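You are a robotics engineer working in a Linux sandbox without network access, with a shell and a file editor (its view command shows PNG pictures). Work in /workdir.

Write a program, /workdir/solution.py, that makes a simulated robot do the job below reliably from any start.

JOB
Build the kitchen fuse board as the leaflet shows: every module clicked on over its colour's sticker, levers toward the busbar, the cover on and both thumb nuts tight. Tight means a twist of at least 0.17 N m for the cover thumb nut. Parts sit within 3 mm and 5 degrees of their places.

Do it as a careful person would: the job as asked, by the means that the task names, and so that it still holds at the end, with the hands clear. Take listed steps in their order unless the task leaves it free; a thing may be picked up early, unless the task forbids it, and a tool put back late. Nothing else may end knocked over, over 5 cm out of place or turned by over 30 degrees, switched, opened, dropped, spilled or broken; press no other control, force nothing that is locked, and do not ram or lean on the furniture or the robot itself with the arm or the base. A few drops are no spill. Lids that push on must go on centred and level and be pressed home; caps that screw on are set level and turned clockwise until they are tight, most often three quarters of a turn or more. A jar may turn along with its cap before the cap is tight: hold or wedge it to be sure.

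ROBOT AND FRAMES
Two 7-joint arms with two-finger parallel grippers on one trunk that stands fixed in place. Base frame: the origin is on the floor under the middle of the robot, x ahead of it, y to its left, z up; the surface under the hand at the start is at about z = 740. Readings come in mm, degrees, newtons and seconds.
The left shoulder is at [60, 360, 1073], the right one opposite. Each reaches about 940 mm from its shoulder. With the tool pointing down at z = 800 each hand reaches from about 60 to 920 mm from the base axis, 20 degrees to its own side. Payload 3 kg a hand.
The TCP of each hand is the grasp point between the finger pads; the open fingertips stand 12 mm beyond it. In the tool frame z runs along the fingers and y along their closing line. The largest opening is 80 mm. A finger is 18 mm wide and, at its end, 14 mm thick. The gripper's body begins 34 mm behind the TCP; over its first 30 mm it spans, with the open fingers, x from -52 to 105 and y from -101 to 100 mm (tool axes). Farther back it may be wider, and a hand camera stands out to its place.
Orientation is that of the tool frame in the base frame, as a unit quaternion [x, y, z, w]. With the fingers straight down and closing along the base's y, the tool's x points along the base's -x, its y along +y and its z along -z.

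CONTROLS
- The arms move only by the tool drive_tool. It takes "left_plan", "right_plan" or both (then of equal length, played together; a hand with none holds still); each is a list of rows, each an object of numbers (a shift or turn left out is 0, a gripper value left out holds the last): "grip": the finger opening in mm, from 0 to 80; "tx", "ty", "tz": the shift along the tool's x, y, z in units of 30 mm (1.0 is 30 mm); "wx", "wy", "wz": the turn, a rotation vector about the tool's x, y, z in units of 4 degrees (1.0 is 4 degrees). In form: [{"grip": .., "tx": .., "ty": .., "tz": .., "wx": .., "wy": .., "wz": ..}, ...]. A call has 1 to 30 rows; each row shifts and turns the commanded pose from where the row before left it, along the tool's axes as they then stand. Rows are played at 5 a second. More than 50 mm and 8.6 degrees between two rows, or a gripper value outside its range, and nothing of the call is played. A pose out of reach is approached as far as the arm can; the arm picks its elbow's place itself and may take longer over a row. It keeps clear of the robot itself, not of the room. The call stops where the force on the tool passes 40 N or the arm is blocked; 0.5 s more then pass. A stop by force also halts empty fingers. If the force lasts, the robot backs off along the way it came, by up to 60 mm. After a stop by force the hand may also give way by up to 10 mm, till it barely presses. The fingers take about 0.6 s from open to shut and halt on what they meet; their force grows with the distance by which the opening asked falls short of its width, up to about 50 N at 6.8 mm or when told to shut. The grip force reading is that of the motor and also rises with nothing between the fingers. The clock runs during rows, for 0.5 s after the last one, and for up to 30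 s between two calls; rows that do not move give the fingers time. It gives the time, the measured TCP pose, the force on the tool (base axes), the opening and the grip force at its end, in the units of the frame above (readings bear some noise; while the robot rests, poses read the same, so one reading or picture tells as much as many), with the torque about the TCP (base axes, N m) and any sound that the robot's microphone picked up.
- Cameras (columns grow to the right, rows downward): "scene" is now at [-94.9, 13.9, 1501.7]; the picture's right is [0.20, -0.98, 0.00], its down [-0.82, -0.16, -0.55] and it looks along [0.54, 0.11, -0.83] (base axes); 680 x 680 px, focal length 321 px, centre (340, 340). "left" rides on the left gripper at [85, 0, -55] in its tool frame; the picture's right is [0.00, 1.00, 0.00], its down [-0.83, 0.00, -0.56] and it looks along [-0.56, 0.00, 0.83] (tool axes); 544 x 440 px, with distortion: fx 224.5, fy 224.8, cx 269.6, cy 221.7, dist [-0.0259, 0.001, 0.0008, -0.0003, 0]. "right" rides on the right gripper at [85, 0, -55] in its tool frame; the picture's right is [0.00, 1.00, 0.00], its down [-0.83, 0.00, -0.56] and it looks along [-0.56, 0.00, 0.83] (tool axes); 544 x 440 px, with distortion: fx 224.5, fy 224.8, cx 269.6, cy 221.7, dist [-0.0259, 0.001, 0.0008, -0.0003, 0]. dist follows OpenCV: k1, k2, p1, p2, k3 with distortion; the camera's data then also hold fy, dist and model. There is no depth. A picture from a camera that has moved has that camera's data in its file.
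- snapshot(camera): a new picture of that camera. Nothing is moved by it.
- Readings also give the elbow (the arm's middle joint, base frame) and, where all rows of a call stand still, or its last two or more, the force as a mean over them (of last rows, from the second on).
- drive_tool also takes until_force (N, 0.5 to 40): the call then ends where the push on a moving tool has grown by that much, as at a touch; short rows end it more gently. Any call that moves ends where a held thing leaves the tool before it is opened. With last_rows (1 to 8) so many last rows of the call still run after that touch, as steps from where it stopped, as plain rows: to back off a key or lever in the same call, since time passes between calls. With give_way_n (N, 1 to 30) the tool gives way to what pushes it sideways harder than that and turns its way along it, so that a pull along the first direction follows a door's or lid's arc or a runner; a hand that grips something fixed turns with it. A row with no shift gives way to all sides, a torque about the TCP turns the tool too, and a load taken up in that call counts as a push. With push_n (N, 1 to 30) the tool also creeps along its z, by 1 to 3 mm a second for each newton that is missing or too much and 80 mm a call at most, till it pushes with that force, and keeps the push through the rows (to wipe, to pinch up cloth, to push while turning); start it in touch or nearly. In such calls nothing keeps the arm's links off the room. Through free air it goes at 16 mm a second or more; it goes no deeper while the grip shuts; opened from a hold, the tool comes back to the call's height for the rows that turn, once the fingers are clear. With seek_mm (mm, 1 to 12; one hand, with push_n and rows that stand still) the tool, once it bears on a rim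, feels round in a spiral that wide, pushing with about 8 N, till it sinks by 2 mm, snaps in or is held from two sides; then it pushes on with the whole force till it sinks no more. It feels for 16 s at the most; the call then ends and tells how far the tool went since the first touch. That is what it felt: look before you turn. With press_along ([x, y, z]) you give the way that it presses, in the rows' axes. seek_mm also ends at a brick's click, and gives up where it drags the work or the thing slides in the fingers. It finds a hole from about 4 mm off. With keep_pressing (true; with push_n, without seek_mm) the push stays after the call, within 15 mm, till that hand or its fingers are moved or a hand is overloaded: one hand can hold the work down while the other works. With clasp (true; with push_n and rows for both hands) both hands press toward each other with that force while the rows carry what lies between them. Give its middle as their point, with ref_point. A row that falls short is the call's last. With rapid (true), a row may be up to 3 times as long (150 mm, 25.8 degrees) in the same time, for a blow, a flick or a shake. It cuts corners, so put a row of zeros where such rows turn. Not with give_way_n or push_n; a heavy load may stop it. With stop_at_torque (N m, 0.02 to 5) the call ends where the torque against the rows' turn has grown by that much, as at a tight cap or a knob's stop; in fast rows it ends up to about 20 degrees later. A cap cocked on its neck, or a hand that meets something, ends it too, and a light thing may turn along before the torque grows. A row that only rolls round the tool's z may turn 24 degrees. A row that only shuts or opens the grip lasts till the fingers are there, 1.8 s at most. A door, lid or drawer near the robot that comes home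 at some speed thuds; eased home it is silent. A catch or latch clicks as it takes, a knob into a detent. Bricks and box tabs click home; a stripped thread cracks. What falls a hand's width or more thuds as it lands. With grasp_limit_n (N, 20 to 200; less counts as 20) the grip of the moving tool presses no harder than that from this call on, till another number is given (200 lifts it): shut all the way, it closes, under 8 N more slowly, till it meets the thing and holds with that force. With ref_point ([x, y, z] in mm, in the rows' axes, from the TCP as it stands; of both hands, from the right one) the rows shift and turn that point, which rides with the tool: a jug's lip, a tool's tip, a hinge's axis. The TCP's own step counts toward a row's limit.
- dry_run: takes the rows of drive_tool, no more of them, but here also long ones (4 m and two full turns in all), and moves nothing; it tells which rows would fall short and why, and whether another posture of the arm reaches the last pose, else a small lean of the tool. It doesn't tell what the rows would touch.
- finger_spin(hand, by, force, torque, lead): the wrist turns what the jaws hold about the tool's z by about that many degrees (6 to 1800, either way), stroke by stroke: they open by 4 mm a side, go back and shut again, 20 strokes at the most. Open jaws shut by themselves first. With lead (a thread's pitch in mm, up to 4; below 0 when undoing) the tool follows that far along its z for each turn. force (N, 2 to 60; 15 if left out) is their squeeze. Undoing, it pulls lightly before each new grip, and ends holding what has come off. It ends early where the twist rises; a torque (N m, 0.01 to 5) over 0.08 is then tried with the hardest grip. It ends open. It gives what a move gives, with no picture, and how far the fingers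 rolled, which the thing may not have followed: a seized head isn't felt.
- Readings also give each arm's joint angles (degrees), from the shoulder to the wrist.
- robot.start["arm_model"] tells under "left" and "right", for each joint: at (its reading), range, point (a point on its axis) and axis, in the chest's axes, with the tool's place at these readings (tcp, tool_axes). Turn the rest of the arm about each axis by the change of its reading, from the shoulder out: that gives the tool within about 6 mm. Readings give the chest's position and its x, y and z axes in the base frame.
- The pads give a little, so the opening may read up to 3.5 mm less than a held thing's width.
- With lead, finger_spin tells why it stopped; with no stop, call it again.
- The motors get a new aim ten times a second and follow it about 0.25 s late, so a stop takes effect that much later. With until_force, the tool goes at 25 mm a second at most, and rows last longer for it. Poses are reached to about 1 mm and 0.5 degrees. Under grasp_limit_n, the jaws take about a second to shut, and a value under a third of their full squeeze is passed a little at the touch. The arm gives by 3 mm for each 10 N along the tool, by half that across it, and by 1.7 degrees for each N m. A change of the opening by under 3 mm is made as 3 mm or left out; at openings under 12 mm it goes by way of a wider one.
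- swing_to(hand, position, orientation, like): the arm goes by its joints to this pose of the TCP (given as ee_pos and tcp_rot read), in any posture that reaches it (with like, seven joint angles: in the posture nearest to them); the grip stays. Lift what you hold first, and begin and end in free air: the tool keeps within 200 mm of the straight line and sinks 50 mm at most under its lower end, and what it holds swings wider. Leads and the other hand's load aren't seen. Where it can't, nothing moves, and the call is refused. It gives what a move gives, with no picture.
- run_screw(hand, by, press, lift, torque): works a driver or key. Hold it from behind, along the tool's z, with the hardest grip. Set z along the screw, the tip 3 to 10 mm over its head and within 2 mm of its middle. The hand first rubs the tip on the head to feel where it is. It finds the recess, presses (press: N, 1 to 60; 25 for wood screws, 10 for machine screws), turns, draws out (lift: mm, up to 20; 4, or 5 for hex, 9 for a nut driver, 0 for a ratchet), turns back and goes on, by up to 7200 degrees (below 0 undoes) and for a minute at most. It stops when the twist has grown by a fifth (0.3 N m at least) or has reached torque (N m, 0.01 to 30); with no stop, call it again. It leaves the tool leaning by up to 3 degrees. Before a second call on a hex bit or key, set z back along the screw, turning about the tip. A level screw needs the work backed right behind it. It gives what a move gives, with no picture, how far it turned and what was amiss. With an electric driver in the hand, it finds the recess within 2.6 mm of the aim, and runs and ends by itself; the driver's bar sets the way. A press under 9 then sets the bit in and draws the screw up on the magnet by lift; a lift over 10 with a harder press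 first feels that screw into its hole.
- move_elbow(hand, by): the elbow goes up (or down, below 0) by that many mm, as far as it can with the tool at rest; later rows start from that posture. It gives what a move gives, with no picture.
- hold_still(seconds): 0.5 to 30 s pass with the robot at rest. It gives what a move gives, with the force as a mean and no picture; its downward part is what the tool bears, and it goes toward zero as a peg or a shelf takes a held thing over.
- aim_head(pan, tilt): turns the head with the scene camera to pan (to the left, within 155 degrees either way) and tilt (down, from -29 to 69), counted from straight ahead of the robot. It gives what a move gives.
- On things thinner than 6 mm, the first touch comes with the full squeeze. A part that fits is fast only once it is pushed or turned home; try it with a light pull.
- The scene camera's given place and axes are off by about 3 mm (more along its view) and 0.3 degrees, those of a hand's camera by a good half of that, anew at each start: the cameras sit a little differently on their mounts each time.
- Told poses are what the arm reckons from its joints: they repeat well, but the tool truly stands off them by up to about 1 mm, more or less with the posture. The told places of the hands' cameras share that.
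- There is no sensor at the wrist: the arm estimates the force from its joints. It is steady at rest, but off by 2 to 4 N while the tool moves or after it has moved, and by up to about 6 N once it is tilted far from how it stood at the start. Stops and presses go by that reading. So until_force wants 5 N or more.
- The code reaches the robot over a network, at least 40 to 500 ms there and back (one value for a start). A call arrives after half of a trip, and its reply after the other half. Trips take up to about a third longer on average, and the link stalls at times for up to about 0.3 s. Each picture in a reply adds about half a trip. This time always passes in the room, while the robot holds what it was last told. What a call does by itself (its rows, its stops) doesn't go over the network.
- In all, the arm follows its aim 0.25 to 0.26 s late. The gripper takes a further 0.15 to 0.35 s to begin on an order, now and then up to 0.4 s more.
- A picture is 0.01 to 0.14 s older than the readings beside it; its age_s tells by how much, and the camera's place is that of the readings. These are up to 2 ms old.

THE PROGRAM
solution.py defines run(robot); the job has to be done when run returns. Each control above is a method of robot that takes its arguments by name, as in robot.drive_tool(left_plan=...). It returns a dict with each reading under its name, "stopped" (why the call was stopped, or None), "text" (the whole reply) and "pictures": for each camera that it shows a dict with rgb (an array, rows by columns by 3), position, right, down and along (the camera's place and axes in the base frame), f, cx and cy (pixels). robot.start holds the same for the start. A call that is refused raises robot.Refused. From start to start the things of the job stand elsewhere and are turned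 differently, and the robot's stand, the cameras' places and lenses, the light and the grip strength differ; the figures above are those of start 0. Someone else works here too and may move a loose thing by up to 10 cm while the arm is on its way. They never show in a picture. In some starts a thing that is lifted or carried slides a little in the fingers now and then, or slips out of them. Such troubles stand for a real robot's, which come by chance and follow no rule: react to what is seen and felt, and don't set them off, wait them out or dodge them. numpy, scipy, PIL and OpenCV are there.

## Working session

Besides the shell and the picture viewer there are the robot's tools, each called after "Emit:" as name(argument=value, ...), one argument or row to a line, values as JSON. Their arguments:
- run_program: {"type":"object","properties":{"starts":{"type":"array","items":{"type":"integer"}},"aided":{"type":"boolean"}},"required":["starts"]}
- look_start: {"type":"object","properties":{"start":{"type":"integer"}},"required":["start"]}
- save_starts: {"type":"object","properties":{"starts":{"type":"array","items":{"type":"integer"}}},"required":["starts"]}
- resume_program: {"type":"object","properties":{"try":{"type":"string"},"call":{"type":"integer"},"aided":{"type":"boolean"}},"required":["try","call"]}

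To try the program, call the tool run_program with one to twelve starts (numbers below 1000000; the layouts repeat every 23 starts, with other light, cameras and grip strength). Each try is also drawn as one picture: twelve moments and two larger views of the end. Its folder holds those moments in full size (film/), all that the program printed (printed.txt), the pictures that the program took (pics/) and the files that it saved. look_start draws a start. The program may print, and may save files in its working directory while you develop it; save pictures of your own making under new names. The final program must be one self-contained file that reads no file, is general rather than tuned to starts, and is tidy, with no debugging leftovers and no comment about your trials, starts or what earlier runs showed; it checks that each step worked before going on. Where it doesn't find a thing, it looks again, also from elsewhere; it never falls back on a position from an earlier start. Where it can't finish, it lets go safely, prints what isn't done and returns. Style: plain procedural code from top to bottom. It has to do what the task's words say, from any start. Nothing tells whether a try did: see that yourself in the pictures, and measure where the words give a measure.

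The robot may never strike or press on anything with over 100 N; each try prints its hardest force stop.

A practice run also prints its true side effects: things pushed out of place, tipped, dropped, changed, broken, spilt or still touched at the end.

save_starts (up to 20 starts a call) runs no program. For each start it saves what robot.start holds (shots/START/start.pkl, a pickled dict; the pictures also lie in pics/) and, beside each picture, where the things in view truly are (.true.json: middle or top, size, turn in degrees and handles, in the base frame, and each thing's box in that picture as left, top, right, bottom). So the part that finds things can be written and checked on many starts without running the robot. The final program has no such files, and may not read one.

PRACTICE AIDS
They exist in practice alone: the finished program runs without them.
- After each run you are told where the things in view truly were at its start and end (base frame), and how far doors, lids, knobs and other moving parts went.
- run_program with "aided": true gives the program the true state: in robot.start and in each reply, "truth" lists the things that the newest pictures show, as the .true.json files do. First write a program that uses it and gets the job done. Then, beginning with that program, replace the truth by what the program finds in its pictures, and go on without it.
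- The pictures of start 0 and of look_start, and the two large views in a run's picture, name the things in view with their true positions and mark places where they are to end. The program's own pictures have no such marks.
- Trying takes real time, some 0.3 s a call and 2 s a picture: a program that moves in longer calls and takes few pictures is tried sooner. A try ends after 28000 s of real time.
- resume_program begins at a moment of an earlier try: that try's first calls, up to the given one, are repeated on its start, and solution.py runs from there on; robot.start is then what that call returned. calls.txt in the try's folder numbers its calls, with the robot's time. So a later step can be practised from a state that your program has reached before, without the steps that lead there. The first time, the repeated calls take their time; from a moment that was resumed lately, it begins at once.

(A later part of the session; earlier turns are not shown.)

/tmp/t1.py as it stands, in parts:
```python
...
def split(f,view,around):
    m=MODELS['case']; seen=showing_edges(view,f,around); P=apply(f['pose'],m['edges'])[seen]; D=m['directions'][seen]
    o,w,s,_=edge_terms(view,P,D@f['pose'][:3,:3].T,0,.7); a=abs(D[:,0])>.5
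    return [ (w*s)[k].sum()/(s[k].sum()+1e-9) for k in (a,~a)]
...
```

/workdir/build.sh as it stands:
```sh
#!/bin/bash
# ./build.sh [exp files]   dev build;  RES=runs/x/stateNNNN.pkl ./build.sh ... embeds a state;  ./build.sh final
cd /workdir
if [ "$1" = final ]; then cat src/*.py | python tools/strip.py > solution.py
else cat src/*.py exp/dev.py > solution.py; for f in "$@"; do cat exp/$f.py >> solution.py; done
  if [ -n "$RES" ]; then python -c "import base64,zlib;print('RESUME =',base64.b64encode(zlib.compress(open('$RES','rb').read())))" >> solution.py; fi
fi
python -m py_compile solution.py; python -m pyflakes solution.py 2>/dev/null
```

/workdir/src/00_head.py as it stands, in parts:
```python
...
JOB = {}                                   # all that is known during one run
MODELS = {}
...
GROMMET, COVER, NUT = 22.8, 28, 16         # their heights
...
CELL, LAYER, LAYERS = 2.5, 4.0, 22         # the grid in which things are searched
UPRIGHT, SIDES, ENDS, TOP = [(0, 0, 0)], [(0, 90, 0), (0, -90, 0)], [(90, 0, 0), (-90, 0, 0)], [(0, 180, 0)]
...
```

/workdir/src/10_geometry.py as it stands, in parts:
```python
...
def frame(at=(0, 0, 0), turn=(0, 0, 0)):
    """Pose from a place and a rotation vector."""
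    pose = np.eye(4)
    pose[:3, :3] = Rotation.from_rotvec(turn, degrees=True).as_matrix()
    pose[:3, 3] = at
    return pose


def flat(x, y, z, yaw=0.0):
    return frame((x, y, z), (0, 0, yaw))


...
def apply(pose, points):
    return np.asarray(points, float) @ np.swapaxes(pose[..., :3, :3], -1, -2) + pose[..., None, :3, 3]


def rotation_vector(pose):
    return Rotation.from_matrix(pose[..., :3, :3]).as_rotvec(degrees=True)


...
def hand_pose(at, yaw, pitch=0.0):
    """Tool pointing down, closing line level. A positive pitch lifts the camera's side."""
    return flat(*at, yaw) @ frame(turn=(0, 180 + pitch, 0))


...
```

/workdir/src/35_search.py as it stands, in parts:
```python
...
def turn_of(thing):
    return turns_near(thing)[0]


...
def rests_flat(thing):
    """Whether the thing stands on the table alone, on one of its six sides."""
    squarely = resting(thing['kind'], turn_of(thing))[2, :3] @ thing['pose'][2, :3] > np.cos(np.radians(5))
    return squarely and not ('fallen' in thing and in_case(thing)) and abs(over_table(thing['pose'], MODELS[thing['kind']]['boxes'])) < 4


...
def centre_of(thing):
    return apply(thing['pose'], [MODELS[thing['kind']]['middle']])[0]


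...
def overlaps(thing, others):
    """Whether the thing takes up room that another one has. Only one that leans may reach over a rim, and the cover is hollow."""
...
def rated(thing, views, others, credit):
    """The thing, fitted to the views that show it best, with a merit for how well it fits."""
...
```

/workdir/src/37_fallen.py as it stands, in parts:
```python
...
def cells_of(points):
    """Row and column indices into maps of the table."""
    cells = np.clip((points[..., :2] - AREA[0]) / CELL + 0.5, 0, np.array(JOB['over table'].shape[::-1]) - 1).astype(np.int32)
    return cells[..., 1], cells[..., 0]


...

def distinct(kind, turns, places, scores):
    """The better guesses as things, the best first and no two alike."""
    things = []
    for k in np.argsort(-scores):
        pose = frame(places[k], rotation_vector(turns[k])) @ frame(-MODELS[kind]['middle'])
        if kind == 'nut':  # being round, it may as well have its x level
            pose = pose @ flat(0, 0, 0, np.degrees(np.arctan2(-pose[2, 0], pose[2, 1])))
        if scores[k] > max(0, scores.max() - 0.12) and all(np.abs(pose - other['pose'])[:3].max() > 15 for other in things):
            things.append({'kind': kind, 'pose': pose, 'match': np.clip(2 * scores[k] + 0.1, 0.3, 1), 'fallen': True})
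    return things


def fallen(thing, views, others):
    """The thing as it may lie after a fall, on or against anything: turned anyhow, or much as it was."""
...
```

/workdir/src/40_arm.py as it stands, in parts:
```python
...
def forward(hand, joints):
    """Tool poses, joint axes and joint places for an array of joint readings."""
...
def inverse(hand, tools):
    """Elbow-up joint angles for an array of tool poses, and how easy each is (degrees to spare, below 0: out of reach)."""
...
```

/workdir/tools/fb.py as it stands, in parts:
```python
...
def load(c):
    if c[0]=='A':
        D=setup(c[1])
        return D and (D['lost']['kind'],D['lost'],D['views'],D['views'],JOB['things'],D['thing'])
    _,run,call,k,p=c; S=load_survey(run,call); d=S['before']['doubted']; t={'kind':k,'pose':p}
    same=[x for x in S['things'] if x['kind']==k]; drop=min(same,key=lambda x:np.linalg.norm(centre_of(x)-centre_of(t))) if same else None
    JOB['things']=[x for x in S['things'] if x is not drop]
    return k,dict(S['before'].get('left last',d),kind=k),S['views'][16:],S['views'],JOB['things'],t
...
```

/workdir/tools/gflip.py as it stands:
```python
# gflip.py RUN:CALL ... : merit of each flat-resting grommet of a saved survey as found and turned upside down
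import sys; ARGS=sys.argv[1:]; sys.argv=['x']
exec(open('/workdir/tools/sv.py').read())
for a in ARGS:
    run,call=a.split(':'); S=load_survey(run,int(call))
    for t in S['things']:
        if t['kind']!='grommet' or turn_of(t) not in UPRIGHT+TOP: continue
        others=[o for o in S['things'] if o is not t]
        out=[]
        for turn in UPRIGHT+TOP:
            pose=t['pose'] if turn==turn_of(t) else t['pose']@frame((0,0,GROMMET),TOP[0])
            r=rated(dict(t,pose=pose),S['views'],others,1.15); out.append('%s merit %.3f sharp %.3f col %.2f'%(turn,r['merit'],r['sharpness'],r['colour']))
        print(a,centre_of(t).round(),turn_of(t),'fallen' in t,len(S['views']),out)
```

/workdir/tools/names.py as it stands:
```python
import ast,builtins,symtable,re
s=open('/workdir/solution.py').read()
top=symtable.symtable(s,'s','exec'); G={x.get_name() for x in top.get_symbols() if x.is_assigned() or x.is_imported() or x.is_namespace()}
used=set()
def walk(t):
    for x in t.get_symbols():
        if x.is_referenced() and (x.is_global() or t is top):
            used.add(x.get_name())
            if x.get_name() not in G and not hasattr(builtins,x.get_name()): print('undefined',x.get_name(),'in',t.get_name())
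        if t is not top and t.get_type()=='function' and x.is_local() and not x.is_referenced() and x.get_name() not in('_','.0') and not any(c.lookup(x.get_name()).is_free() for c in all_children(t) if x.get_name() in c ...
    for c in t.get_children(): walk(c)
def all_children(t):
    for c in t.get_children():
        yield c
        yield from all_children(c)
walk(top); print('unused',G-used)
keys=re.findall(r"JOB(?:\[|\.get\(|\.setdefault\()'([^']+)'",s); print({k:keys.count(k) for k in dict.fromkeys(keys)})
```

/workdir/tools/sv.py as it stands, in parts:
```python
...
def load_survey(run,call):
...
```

```bash
cd /workdir; export OMP_NUM_THREADS=1; timeout 550 python tools/gflip.py 043_start102:89 043_start103:141 043_start106:91 038_start41:89 038_start44:89 038_start44:268 038_start37:100 038_start38:208 038_start46:215 038_start46:291 2>&1 | cut -c1-220; grep "fallen grommet" runs/038_start46/log.txt | cut -c1-100; grep "===\|poked\|seated" runs/038_start46/log.txt | head -40 | cut -c1-200
```

```text
043_start102:89 [ 241. -284.  751.] (0, 0, 0) False 24 ['(0, 0, 0) merit 0.382 sharp 0.484 col 0.81', '(0, 180, 0) merit 0.354 sharp 0.476 col 0.77']
043_start102:89 [658.  58. 752.] (0, 180, 0) True 24 ['(0, 0, 0) merit 0.359 sharp 0.370 col 0.90', '(0, 180, 0) merit 0.373 sharp 0.390 col 0.89']
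043_start102:89 [487. 214. 751.] (0, 0, 0) False 24 ['(0, 0, 0) merit 0.367 sharp 0.458 col 0.83', '(0, 180, 0) merit 0.340 sharp 0.434 col 0.82']
043_start103:141 [304.  32. 750.] (0, 0, 0) True 24 ['(0, 0, 0) merit 0.553 sharp 0.528 col 0.91', '(0, 180, 0) merit 0.508 sharp 0.494 col 0.89']
043_start103:141 [ 257. -182.  750.] (0, 0, 0) False 24 ['(0, 0, 0) merit 0.458 sharp 0.556 col 0.85', '(0, 180, 0) merit 0.515 sharp 0.654 col 0.82']
043_start106:91 [355.  73. 752.] (0, 0, 0) True 24 ['(0, 0, 0) merit 0.568 sharp 0.534 col 0.93', '(0, 180, 0) merit 0.537 sharp 0.513 col 0.91']
043_start106:91 [309.  21. 752.] (0, 0, 0) False 24 ['(0, 0, 0) merit 0.504 sharp 0.589 col 0.88', '(0, 180, 0) merit 0.485 sharp 0.579 col 0.86']
043_start106:91 [ 343. -160.  751.] (0, 0, 0) False 24 ['(0, 0, 0) merit 0.437 sharp 0.502 col 0.92', '(0, 180, 0) merit 0.416 sharp 0.488 col 0.90']
038_start41:89 [407. 169. 750.] (0, 0, 0) True 24 ['(0, 0, 0) merit 0.489 sharp 0.485 col 0.88', '(0, 180, 0) merit 0.445 sharp 0.448 col 0.86']
038_start41:89 [420.  75. 751.] (0, 0, 0) False 24 ['(0, 0, 0) merit 0.412 sharp 0.532 col 0.82', '(0, 180, 0) merit 0.384 sharp 0.500 col 0.81']
038_start41:89 [323. -23. 751.] (0, 0, 0) False 24 ['(0, 0, 0) merit 0.390 sharp 0.529 col 0.79', '(0, 180, 0) merit 0.381 sharp 0.525 col 0.78']
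038_start44:89 [524. 212. 751.] (0, 0, 0) True 24 ['(0, 0, 0) merit 0.437 sharp 0.459 col 0.86', '(0, 180, 0) merit 0.407 sharp 0.428 col 0.85']
038_start44:89 [ 374. -182.  751.] (0, 0, 0) False 24 ['(0, 0, 0) merit 0.420 sharp 0.531 col 0.79', '(0, 180, 0) merit 0.411 sharp 0.540 col 0.76']
038_start44:89 [338. 148. 751.] (0, 0, 0) False 24 ['(0, 0, 0) merit 0.397 sharp 0.519 col 0.76', '(0, 180, 0) merit 0.385 sharp 0.499 col 0.76']
038_start44:268 [ 372. -186.  751.] (0, 0, 0) True 24 ['(0, 0, 0) merit 0.474 sharp 0.490 col 0.84', '(0, 180, 0) merit 0.452 sharp 0.481 col 0.82']
038_start37:100 [309.  22. 751.] (0, 0, 0) False 24 ['(0, 0, 0) merit 0.417 sharp 0.526 col 0.80', '(0, 180, 0) merit 0.405 sharp 0.522 col 0.79']
038_start37:100 [ 344. -159.  751.] (0, 0, 0) False 24 ['(0, 0, 0) merit 0.365 sharp 0.461 col 0.82', '(0, 180, 0) merit 0.344 sharp 0.461 col 0.78']
038_start46:215 [307.  60. 751.] (0, 0, 0) True 24 ['(0, 0, 0) merit 0.562 sharp 0.579 col 0.84', '(0, 180, 0) merit 0.549 sharp 0.567 col 0.84']
[215 392s] fallen grommet [(array([307.,  60., 752.]), 0.5)] best 0.55
[291 522s] fallen grommet [(array([254.,  50., 746.]), 0.5)] best 0.60
[374 660s] fallen grommet [(array([649., 312., 751.]), 0.5), (array([649., 311., 751.]), 0.47)] best
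[603 1057s] fallen grommet [(array([611., 374., 751.]), 0.5)] best 0.50
[726 1272s] fallen grommet [(array([611., 373., 751.]), 0.49)] best 0.49
[854 1489s] fallen grommet [(array([612., 373., 751.]), 0.5)] best 0.51
[1094 1910s] fallen grommet [(array([610., 370., 752.]), 0.5), (array([610., 370., 751.]), 0.5)] bes
[1222 2140s] fallen grommet [(array([611., 373., 751.]), 0.5), (array([611., 371., 751.]), 0.5)] bes
[1396 2435s] fallen grommet [(array([607., 371., 751.]), 0.5), (array([607., 371., 752.]), 0.49)] be
[26 27s] ===  grommet  [598.2 337.5 751. ] left site 0 [ 0.   0.  26.5] y61 p0 > y177 p0 slack 14 worth 18 SEAT
[75 129s] ## poked from -0.2 off [-0.1 -0.5 -0.2] turn [ 0.  -0.1  0. ] F [0.6 0.9 0.7] op 0.0
[78 131s]    seated [-0.5 -0.4 -1. ] [ 1.  -1.1 -0.1]
[78 131s] ===  grommet  [639.9 247.6 751. ] left site 0 [ 0.   4.  24.5] y120 p37 > y176 p37 slack 14 worth 18 SEAT
[128 220s] ## poked from -0.2 off [-0.3  2.  10.5] turn [0.2 0.5 0.2] F [0.7 0.9 0.6] op 0.0
[130 223s] ===  grommet  [544.8  47.4 768.9] left site 0 [-0.  16.  -1.5] y176 p50 > y-60 p-40 slack 6 worth 16 to [604.3 382.4]
[152 282s] ===  grommet  [306.8  60.7 750.8] left site 1 [ 2.   0.  21.5] y168 p0 > y0 p0 slack 14 worth 23 to [575. 285.]
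[215 392s] ===  grommet  [306.7  60.  750.8] right site 1 [ 0.   0.  21.5] y169 p7 > y0 p7 slack 14 worth 22 to [232.5  80. ]
[291 522s] ===  grommet  [610.  373.7 755. ] left site 0 [ 0.  20.5 19.5] y-60 p55 > y-90 p-35 slack 14 worth 16 to [610. 370.]
[316 588s] ===  grommet  [610.5 370.2 751.4] left site 0 [ 0.   0.  21.5] y-90 p0 > y176 p0 slack 14 worth 20 SEAT
[374 660s] ===  grommet  [649.2 311.1 750.3] left site 0 [ 0.  -2.  24.5] y92 p15 > y176 p15 slack 14 worth 19 SEAT
[424 757s] ## poked from 3.2 off [0.2 0.9 3.2] turn [ 0.  0. -0.] F [-0.5  1.2 -0.3] op 0.0
[426 760s] ===  grommet  [253.8  51.  745.3] right site 1 [-9.5  0.  11.5] y-151 p0 > y0 p0 slack 14 worth 19 to [243.9  80. ]
[450 810s] ===  grommet  [233.3  79.7 745.8] left site 1 [-14.    0.   19.5] y180 p55 > y-150 p-35 slack 14 worth 11 to [610.  372.5]
[477 856s] ===  grommet  [609.8 372.6 751.4] left site 0 [ 0.  0. 31.] y-60 p0 > y-4 p0 slack 14 worth 13 SEAT
[603 1057s] ===  grommet  [610.5 373.8 750.8] left site 0 [ 0.  0. 31.] y120 p7 > y-4 p7 slack 14 worth 11 SEAT
[726 1272s] ===  grommet  [611.4 372.8 750.6] left site 0 [ 0.  0. 31.] y-60 p0 > y-4 p0 slack 14 worth 12 SEAT
[854 1489s] ===  grommet  [611.  373.2 750.9] left site 0 [ 0.  0. 31.] y120 p15 > y176 p15 slack 14 worth 10 SEAT
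[916 1614s] ## poked from 25.3 off [-0.8  0.5 25.2] turn [ 0.1 -0.1 -0. ] F [-0.7  3.2  4. ] op 0.0
[918 1617s] ===  grommet  [540.3  47.3 783.6] left site 0 [-0.  13.5  3.5] y175 p55 > y-30 p-35 slack 14 worth 22 to [600.1 378.2]
[942 1664s] ===  grommet  [610.4 372.4 754.7] left site 0 [ 0.  16.5 27.5] y-30 p50 > y-90 p-40 slack 14 worth 13 to [610.  372.5]
[965 1700s] ===  grommet  [610.1 372.3 751.4] left site 0 [ 0.   0.  28.5] y90 p7 > y175 p7 slack 14 worth 16 SEAT
[1094 1910s] ===  grommet  [609.7 370.1 750.5] left site 0 [ 0.  0. 31.] y-91 p7 > y175 p7 slack 14 worth 12 SEAT
[1222 2140s] ===  grommet  [610.9 372.2 750.8] left site 0 [ -0.  -10.    1.5] y-91 p-35 > y-120 p55 slack 14 worth 23 to [604.3 362.6]
[1249 2208s] ===  grommet  [610.6 372.4 754.7] left site 0 [ -0.  -13.5  21.5] y-120 p-35 > y30 p55 slack 14 worth 22 to [610.  372.5]
[1272 2250s] ===  grommet  [609.9 372.8 751.4] left site 0 [ 0.   0.  28.5] y30 p0 > y175 p0 slack 14 worth 16 SEAT
[1396 2435s] ===  grommet  [607.4 371.3 750.7] left site 0 [ 0.   0.  28.5] y-148 p0 > y175 p0 slack 14 worth 16 SEAT
[1466 2573s] ===  grommet  [608.  370.7 751.4] left site 0 [ 0.   0.  21.5] y-149 p0 > y176 p0 slack 14 worth 20 SEAT
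[1509 2622s] ## poked from 0.0 off [-0.   0.1 -0.1] turn [ 0.  -0.1 -0. ] F [-1.8  3.1  0.8] op 0.0
[1512 2624s]    seated [-0.3 -0.7 -1.1] [ 0.6 -0.1  0.4]
[1512 2624s] ===  busbar  [338.2 179.2 753.4] right site 0 [-1.   4.3 25.5] y83 p0 > y-4 p0 slack 13 worth 19 SEAT
[1553 2678s]    seated [-0.5 -0.2  0.4] [-0.3  0.5 -0.1]
[1553 2678s] ===  neutral bar  [257.2 186.5 746.4] right site 0 [-8.5  0.  11. ] y78 p0 > y60 p0 slack 14 worth 23 to [236.8 140.8]
[1575 2709s] ===  neutral bar  [245.  155.1 746.9] right site 0 [-10.5  -0.   21. ] y-120 p-35 > y90 p55 slack 14 worth 17 to [ 250. -230.]
[1596 2744s] ===  neutral bar  [ 250.2 -229.7  756.4] left site 0 [ 0.   0.  23.5] y-90 p-7 > y-94 p-7 slack 14 worth 19 SEAT
[1638 2802s]    seated [ 1.2 -0.3  1.7] [-0.4 -2.8  0.6]
[1638 2802s] ===  earth bar  [469.9 287.2 747.3] right site 0 [-10.5  -0.   21. ] y-20 p-35 > y-150 p55 slack 14 worth 12 to [245. 155.]
[1667 2856s] ===  earth bar  [244.4 154.8 756.4] right site 0 [ 2.   0.  23.5] y30 p37 > y-94 p37 slack 14 worth 16 SEAT
[1826 3045s] ===  earth bar  [244.4 155.5 756.2] right site 0 [-2.   0.  23.5] y-150 p37 > y-94 p37 slack 14 worth 16 SEAT
[1982 3275s] ===  earth bar  [244.4 155.8 756.7] right site 0 [ 6.  -0.  25.5] y-150 p-27 > y87 p-27 slack 14 worth 14 SEAT
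```

```bash
cd /workdir; sed -n 236,242p runs/043_start102/calls.txt | cut -c1-400; grep -l "Not done" runs/0[34]*/printed.txt; ls runs | grep -c "^03[89]\|^04"
```

```text
236 372.3 s drive_tool
237 373.6 s drive_tool
238 380.4 s swing_to
239 381.3 s drive_tool
240 382.6 s drive_tool
241 383.5 s drive_tool
242 385.2 s drive_tool
runs/035_start71/printed.txt
runs/040_start82/printed.txt
runs/041_start82/printed.txt
runs/043_start102/printed.txt
50
```

```bash
cd /workdir; export OMP_NUM_THREADS=1; cat > tools/overedge.py <<'EOF'
# overedge.py RUN... : for each loaded swing, how near the joint-space path of the TCP comes to the table's edge
import sys,re; ARGS=sys.argv[1:]; sys.argv=['x']
exec(open('/workdir/tools/env.py').read())
rows=[]
for run in ARGS:
    st=sorted(glob.glob(run+'/state*.pkl'))
    if not st: continue
    B=pickle.load(open(st[0],'rb')); JOB.update(B); C=JOB['case']['pose']
    inland=(cv2.distanceTransform(np.pad(JOB['over table'],1),cv2.DIST_L2,5)[1:-1,1:-1]-cv2.distanceTransform(1-JOB['over table'],cv2.DIST_L2,5))*CELL
    T=[]
    for l in open(run+'/trace.txt'):
        m=re.match(r'(\d+) (\w+) (\w) \[(.*?)\] \[(.*?)\].* op (\S+)',l)
        if m: T.append((int(m[1]),m[2],m[3],np.array(m[4].split(),float),np.array(m[5].split(),float),float(m[6]),l))
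    grips=[int(re.match(r'\[(\d+)',l)[1]) for l in open(run+'/log.txt') if ' gripped ' in l]
    for g in grips:
        i=next(k for k,t in enumerate(T) if t[0]==g)
        for a,b in zip(T[i:i+4],T[i+1:i+5]):
            if b[1]=='swing':
                hand='left' if b[2]=='l' else 'right'
                P=np.array([hand_pose(apply(C,[t[3]])[0],*t[4]) for t in (a,b)])
                q,s=inverse(hand,P)
                path=forward(hand,np.linspace(q[0],q[1],41))[0][:,:3,3]
                d=inland[cells_of(path)]
                straight=inland[cells_of(np.linspace(path[0],path[-1],41))]
                rows.append((run[5:],b[0],d.min(),(d<20).mean(),(d<50).mean(),(d<80).mean(),(straight<50).mean(),min(d[0],d[-1]),abs(q[0]-q[1]).max(),path[:,2].max()-740,'left the tool' in b[6] or b[5]<1))
                break
R=np.array([r[2:] for r in rows],float)
print(len(R),'swings; share of path within 20/50/80 mm of the edge',R[:,1:4].mean(0).round(3).tolist(),'straight<50',R[:,4].mean().round(3),'mean top',R[:,7].mean(), 'lost',R[:,8].sum())
for r in sorted(rows,key=lambda r:r[2])[:25]: print(r[0],r[1],np.round(r[2:],2))
print('lost:')
for r in rows:
    if r[-1]: print(r[0],r[1],np.round(r[2:],2))
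EOF
timeout 550 python tools/overedge.py runs/039* runs/040* runs/043*
```

```text
671 swings; share of path within 20/50/80 mm of the edge [0.0, 0.003, 0.031] straight<50 0.003 mean top 161.58989739388804 lost 6.0
040_start76 286 [ 15.     0.15   0.54   0.83   0.    95.   163.3  113.4    0.  ]
040_start83 553 [ 35.     0.     0.05   0.12   0.22  35.   147.53 187.35   0.  ]
043_start106 610 [ 35.     0.     0.05   0.12   0.24  35.   148.01 187.83   0.  ]
040_start75 199 [ 37.5    0.     0.05   0.15   0.05  37.5   60.26 148.66   0.  ]
043_start98 203 [ 37.5    0.     0.05   0.15   0.05  37.5   60.67 146.25   0.  ]
040_start73 202 [ 42.5    0.     0.02   0.12   0.02  42.5  104.82 177.34   0.  ]
040_start78 152 [ 42.5    0.     0.02   0.07   0.02  42.5   59.25 141.97   0.  ]
040_start78 174 [ 42.5    0.     0.02   0.1    0.02  42.5  114.78 143.8    0.  ]
040_start78 271 [ 42.5    0.     0.24   0.66   0.    62.5  172.17 109.1    0.  ]
040_start78 822 [ 42.5    0.     0.02   0.12   0.1   42.5  145.13 155.62   0.  ]
043_start100 527 [ 42.5    0.     0.02   0.07   0.02  42.5  221.03  94.58   0.  ]
043_start102 239 [ 42.5    0.     0.98   1.     0.98  42.5  181.51 142.1    1.  ]
043_start106 165 [42.5   0.    0.02  0.1   0.02 42.5  54.91 81.63  0.  ]
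043_start106 190 [ 42.5    0.     0.02   0.15   0.05  42.5   72.09 142.72   0.  ]
040_start76 143 [ 45.     0.     0.02   0.07   0.02  45.   125.36 149.71   0.  ]
040_start76 167 [ 45.     0.     0.02   0.2    0.02  45.    34.14 144.9    0.  ]
040_start77 526 [ 45.     0.     0.02   0.1    0.02  45.   223.85 154.18   0.  ]
040_start79 260 [45.    0.    0.02  0.17  0.02 45.   68.31 77.86  0.  ]
043_start101 166 [ 45.     0.     0.02   0.07   0.02  45.    81.68 201.76   0.  ]
043_start101 188 [ 45.     0.     0.02   0.12   0.02  45.    56.4  113.59   0.  ]
043_start96 200 [ 45.     0.     0.02   0.12   0.02  45.   110.68 175.65   0.  ]
043_start107 444 [ 47.5    0.     0.02   0.05   0.02  47.5  142.22 153.12   0.  ]
040_start74 245 [ 50.     0.     0.     0.1    0.    50.    81.72 132.77   0.  ]
040_start82 370 [ 50.     0.     0.     1.     0.    50.   190.52 110.79   0.  ]
040_start72 1063 [52.5   0.    0.    0.54  0.   52.5  24.31 54.85  1.  ]
lost:
040_start72 1063 [52.5   0.    0.    0.54  0.   52.5  24.31 54.85  1.  ]
040_start81 339 [122.5    0.     0.     0.     0.   122.5   33.14  82.76   1.  ]
040_start81 909 [120.     0.     0.     0.     0.   120.    18.13 103.24   1.  ]
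043_start102 239 [ 42.5    0.     0.98   1.     0.98  42.5  181.51 142.1    1.  ]
043_start106 241 [ 92.5    0.     0.     0.     0.    92.5  122.77 185.51   1.  ]
043_start97 1196 [ 55.     0.     0.     0.22   0.    55.    44.73 102.46   1.  ]
```

```bash
cd /workdir; export OMP_NUM_THREADS=1; diff -r src src_bak8 && echo "src = bak8"; python - <<'EOF'
p='/workdir/src/37_fallen.py'; s=open(p).read()
old='''def distinct(kind, turns, places, scores):
    """The better guesses as things, the best first and no two alike."""
    things = []
    for k in np.argsort(-scores):
        pose = frame(places[k], rotation_vector(turns[k])) @ frame(-MODELS[kind]['middle'])
        if kind == 'nut':  # being round, it may as well have its x level
            pose = pose @ flat(0, 0, 0, np.degrees(np.arctan2(-pose[2, 0], pose[2, 1])))
'''
new='''def distinct(thing, turns, places, scores):
    """The better guesses for the thing, the best first and no two alike."""
    kind, things = thing['kind'], []
    for k in np.argsort(-scores):
        pose = frame(places[k], rotation_vector(turns[k])) @ frame(-MODELS[kind]['middle'])
        if kind == 'nut':  # being round, it may as well have its x level
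            pose = pose @ flat(0, 0, 0, np.degrees(np.arctan2(-pose[2, 0], pose[2, 1])))
        if kind == 'grommet' and pose[2, 2] * thing['pose'][2, 2] < -0.7:  # it looks the same either way up; only its notch tells
            pose = pose @ frame((0, 0, GROMMET), TOP[0])
'''
assert old in s; s=s.replace(old,new)
assert s.count('distinct(kind, ')==2; s=s.replace('distinct(kind, ','distinct(thing, ')
open(p,'w').write(s)
EOF
diff -r src src_bak8
cat > tools/gtest.py <<'EOF'
import sys; ARGS=sys.argv[1:]; sys.argv=['x']
exec(open('/workdir/tools/sv.py').read())
note=lambda *a:0
for a in ARGS:
    run,call=a.split(':'); S=load_survey(run,int(call)); d=S['before']['doubted']; JOB['missed']=[]; JOB.setdefault('fixtures',JOB['strangers'])
    t=next(t for t in S['things'] if 'fallen' in t and t['kind']=='grommet'); others=[o for o in S['things'] if o is not t]; JOB['things']=others
    for seed in (2,3):
        JOB['surveys']=seed
        R=[r for r in (rated(r,S['views'],others,1.15) for r in fallen(d,S['views'][16:],others)) if not overlaps(r,others)]
        r=max(R,key=lambda r:r['merit']); print(a,'was',centre_of(t).round(1),turn_of(t),'now',centre_of(r).round(1),turn_of(r),rests_flat(r),'%.2f'%r['merit'],'axis',abs(r['pose'][:3,0]@t['pose'][:3,0]).round(4))
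EOF
(timeout 500 python tools/gtest.py 043_start102:89 043_start106:91 043_start103:141 > /tmp/g1.txt 2>&1 &) ; timeout 500 python tools/gtest.py 038_start44:89 038_start46:215 038_start46:291 038_start38:208; sleep 2; cat /tmp/g1.txt
```

```text
src = bak8
diff -r src/37_fallen.py src_bak8/37_fallen.py
124,126c124,126
< def distinct(thing, turns, places, scores):
<     """The better guesses for the thing, the best first and no two alike."""
<     kind, things = thing['kind'], []
---
> def distinct(kind, turns, places, scores):
>     """The better guesses as things, the best first and no two alike."""
>     things = []
131,132d130
<         if kind == 'grommet' and pose[2, 2] * thing['pose'][2, 2] < -0.7:  # it looks the same either way up; only its notch tells
<             pose = pose @ frame((0, 0, GROMMET), TOP[0])
148c146
<     things = distinct(thing, turns, places, scores)[:10]
---
>     things = distinct(kind, turns, places, scores)[:10]
153c151
<         things += distinct(thing, *guesses)[:3]
---
>         things += distinct(kind, *guesses)[:3]
038_start44:89 was [524.3 211.9 751.3] (0, 0, 0) now [524.3 211.9 751.3] (0, 0, 0) True 0.45 axis 1.0
038_start44:89 was [524.3 211.9 751.3] (0, 0, 0) now [524.3 211.9 751.3] (0, 0, 0) True 0.46 axis 1.0
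038_start46:215 was [306.7  60.  750.8] (0, 0, 0) now [306.7  60.  750.8] (0, 0, 0) True 0.56 axis 1.0
038_start46:215 was [306.7  60.  750.8] (0, 0, 0) now [306.7  60.  750.8] (0, 0, 0) True 0.56 axis 1.0
038_start46:291 was [253.9  50.4 745.8] (0, 90, 0) now [253.9  50.4 745.8] (0, 90, 0) True 0.50 axis 1.0
038_start46:291 was [253.9  50.4 745.8] (0, 90, 0) now [253.9  50.4 745.8] (0, 90, 0) True 0.50 axis 1.0
038_start38:208 was [437.6 128.4 745.5] (0, 90, 0) now [437.6 128.4 745.5] (0, 90, 0) True 0.48 axis 1.0
038_start38:208 was [437.6 128.4 745.5] (0, 90, 0) now [437.6 128.4 745.5] (0, 90, 0) True 0.48 axis 1.0
043_start102:89 was [657.5  58.5 752.1] (0, 180, 0) now [657.5  58.5 751.5] (0, 0, 0) True 0.37 axis 1.0
043_start102:89 was [657.5  58.5 752.1] (0, 180, 0) now [657.5  58.5 751.5] (0, 0, 0) True 0.36 axis 1.0
043_start106:91 was [355.3  73.1 751.8] (0, 0, 0) now [355.3  73.1 751.8] (0, 0, 0) True 0.57 axis 1.0
043_start106:91 was [355.3  73.1 751.8] (0, 0, 0) now [355.3  73.1 751.8] (0, 0, 0) True 0.57 axis 1.0
043_start103:141 was [304.  32. 750.] (0, 0, 0) now [304.  32. 750.] (0, 0, 0) True 0.55 axis 1.0
043_start103:141 was [304.  32. 750.] (0, 0, 0) now [304.  32. 750.] (0, 0, 0) True 0.55 axis 1.0
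```

```bash
cd /workdir; sed -i "s/# it looks the same either way up; only its notch tells/# it looks alike either way up; pressing it home tells/" src/37_fallen.py; ./build.sh final; diff solution.py final_042.py; python tools/names.py 2>&1 | grep -v "unused local" | head; grep -n "#dev\|note(\|log_\|checkpoint\|open(" solution.py | head; awk 'length>150' solution.py | wc -l; awk 'length>150' final_042.py | wc -l; cp solution.py final_044.py; cp -r src src_bak9
```

```text
891,893c891,893
< def distinct(thing, turns, places, scores):
<     """The better guesses for the thing, the best first and no two alike."""
<     kind, things = thing['kind'], []
---
> def distinct(kind, turns, places, scores):
>     """The better guesses as things, the best first and no two alike."""
>     things = []
898,899d897
<         if kind == 'grommet' and pose[2, 2] * thing['pose'][2, 2] < -0.7:  # it looks alike either way up; pressing it home tells
<             pose = pose @ frame((0, 0, GROMMET), TOP[0])
915c913
<     things = distinct(thing, turns, places, scores)[:10]
---
>     things = distinct(kind, turns, places, scores)[:10]
920c918
<         things += distinct(thing, *guesses)[:3]
---
>         things += distinct(kind, *guesses)[:3]
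unused {'run'}
{'mounts': 6, 'table': 16, 'tints': 3, 'case': 18, 'things': 11, 'over table': 7, 'fixtures': 3, 'surveys': 6, 'missed': 2, 'arms': 2, 'chest': 1, 'reply': 15, 'robot': 3, 'sounds': 3, 'strangers': 3, 'leeway': 3, 'pinches': 3, 'failed': 3, 'hand': 24, 'load': 24, 'to do': 7, 'left last': 2, 'case as seen': 9}
3
3
```

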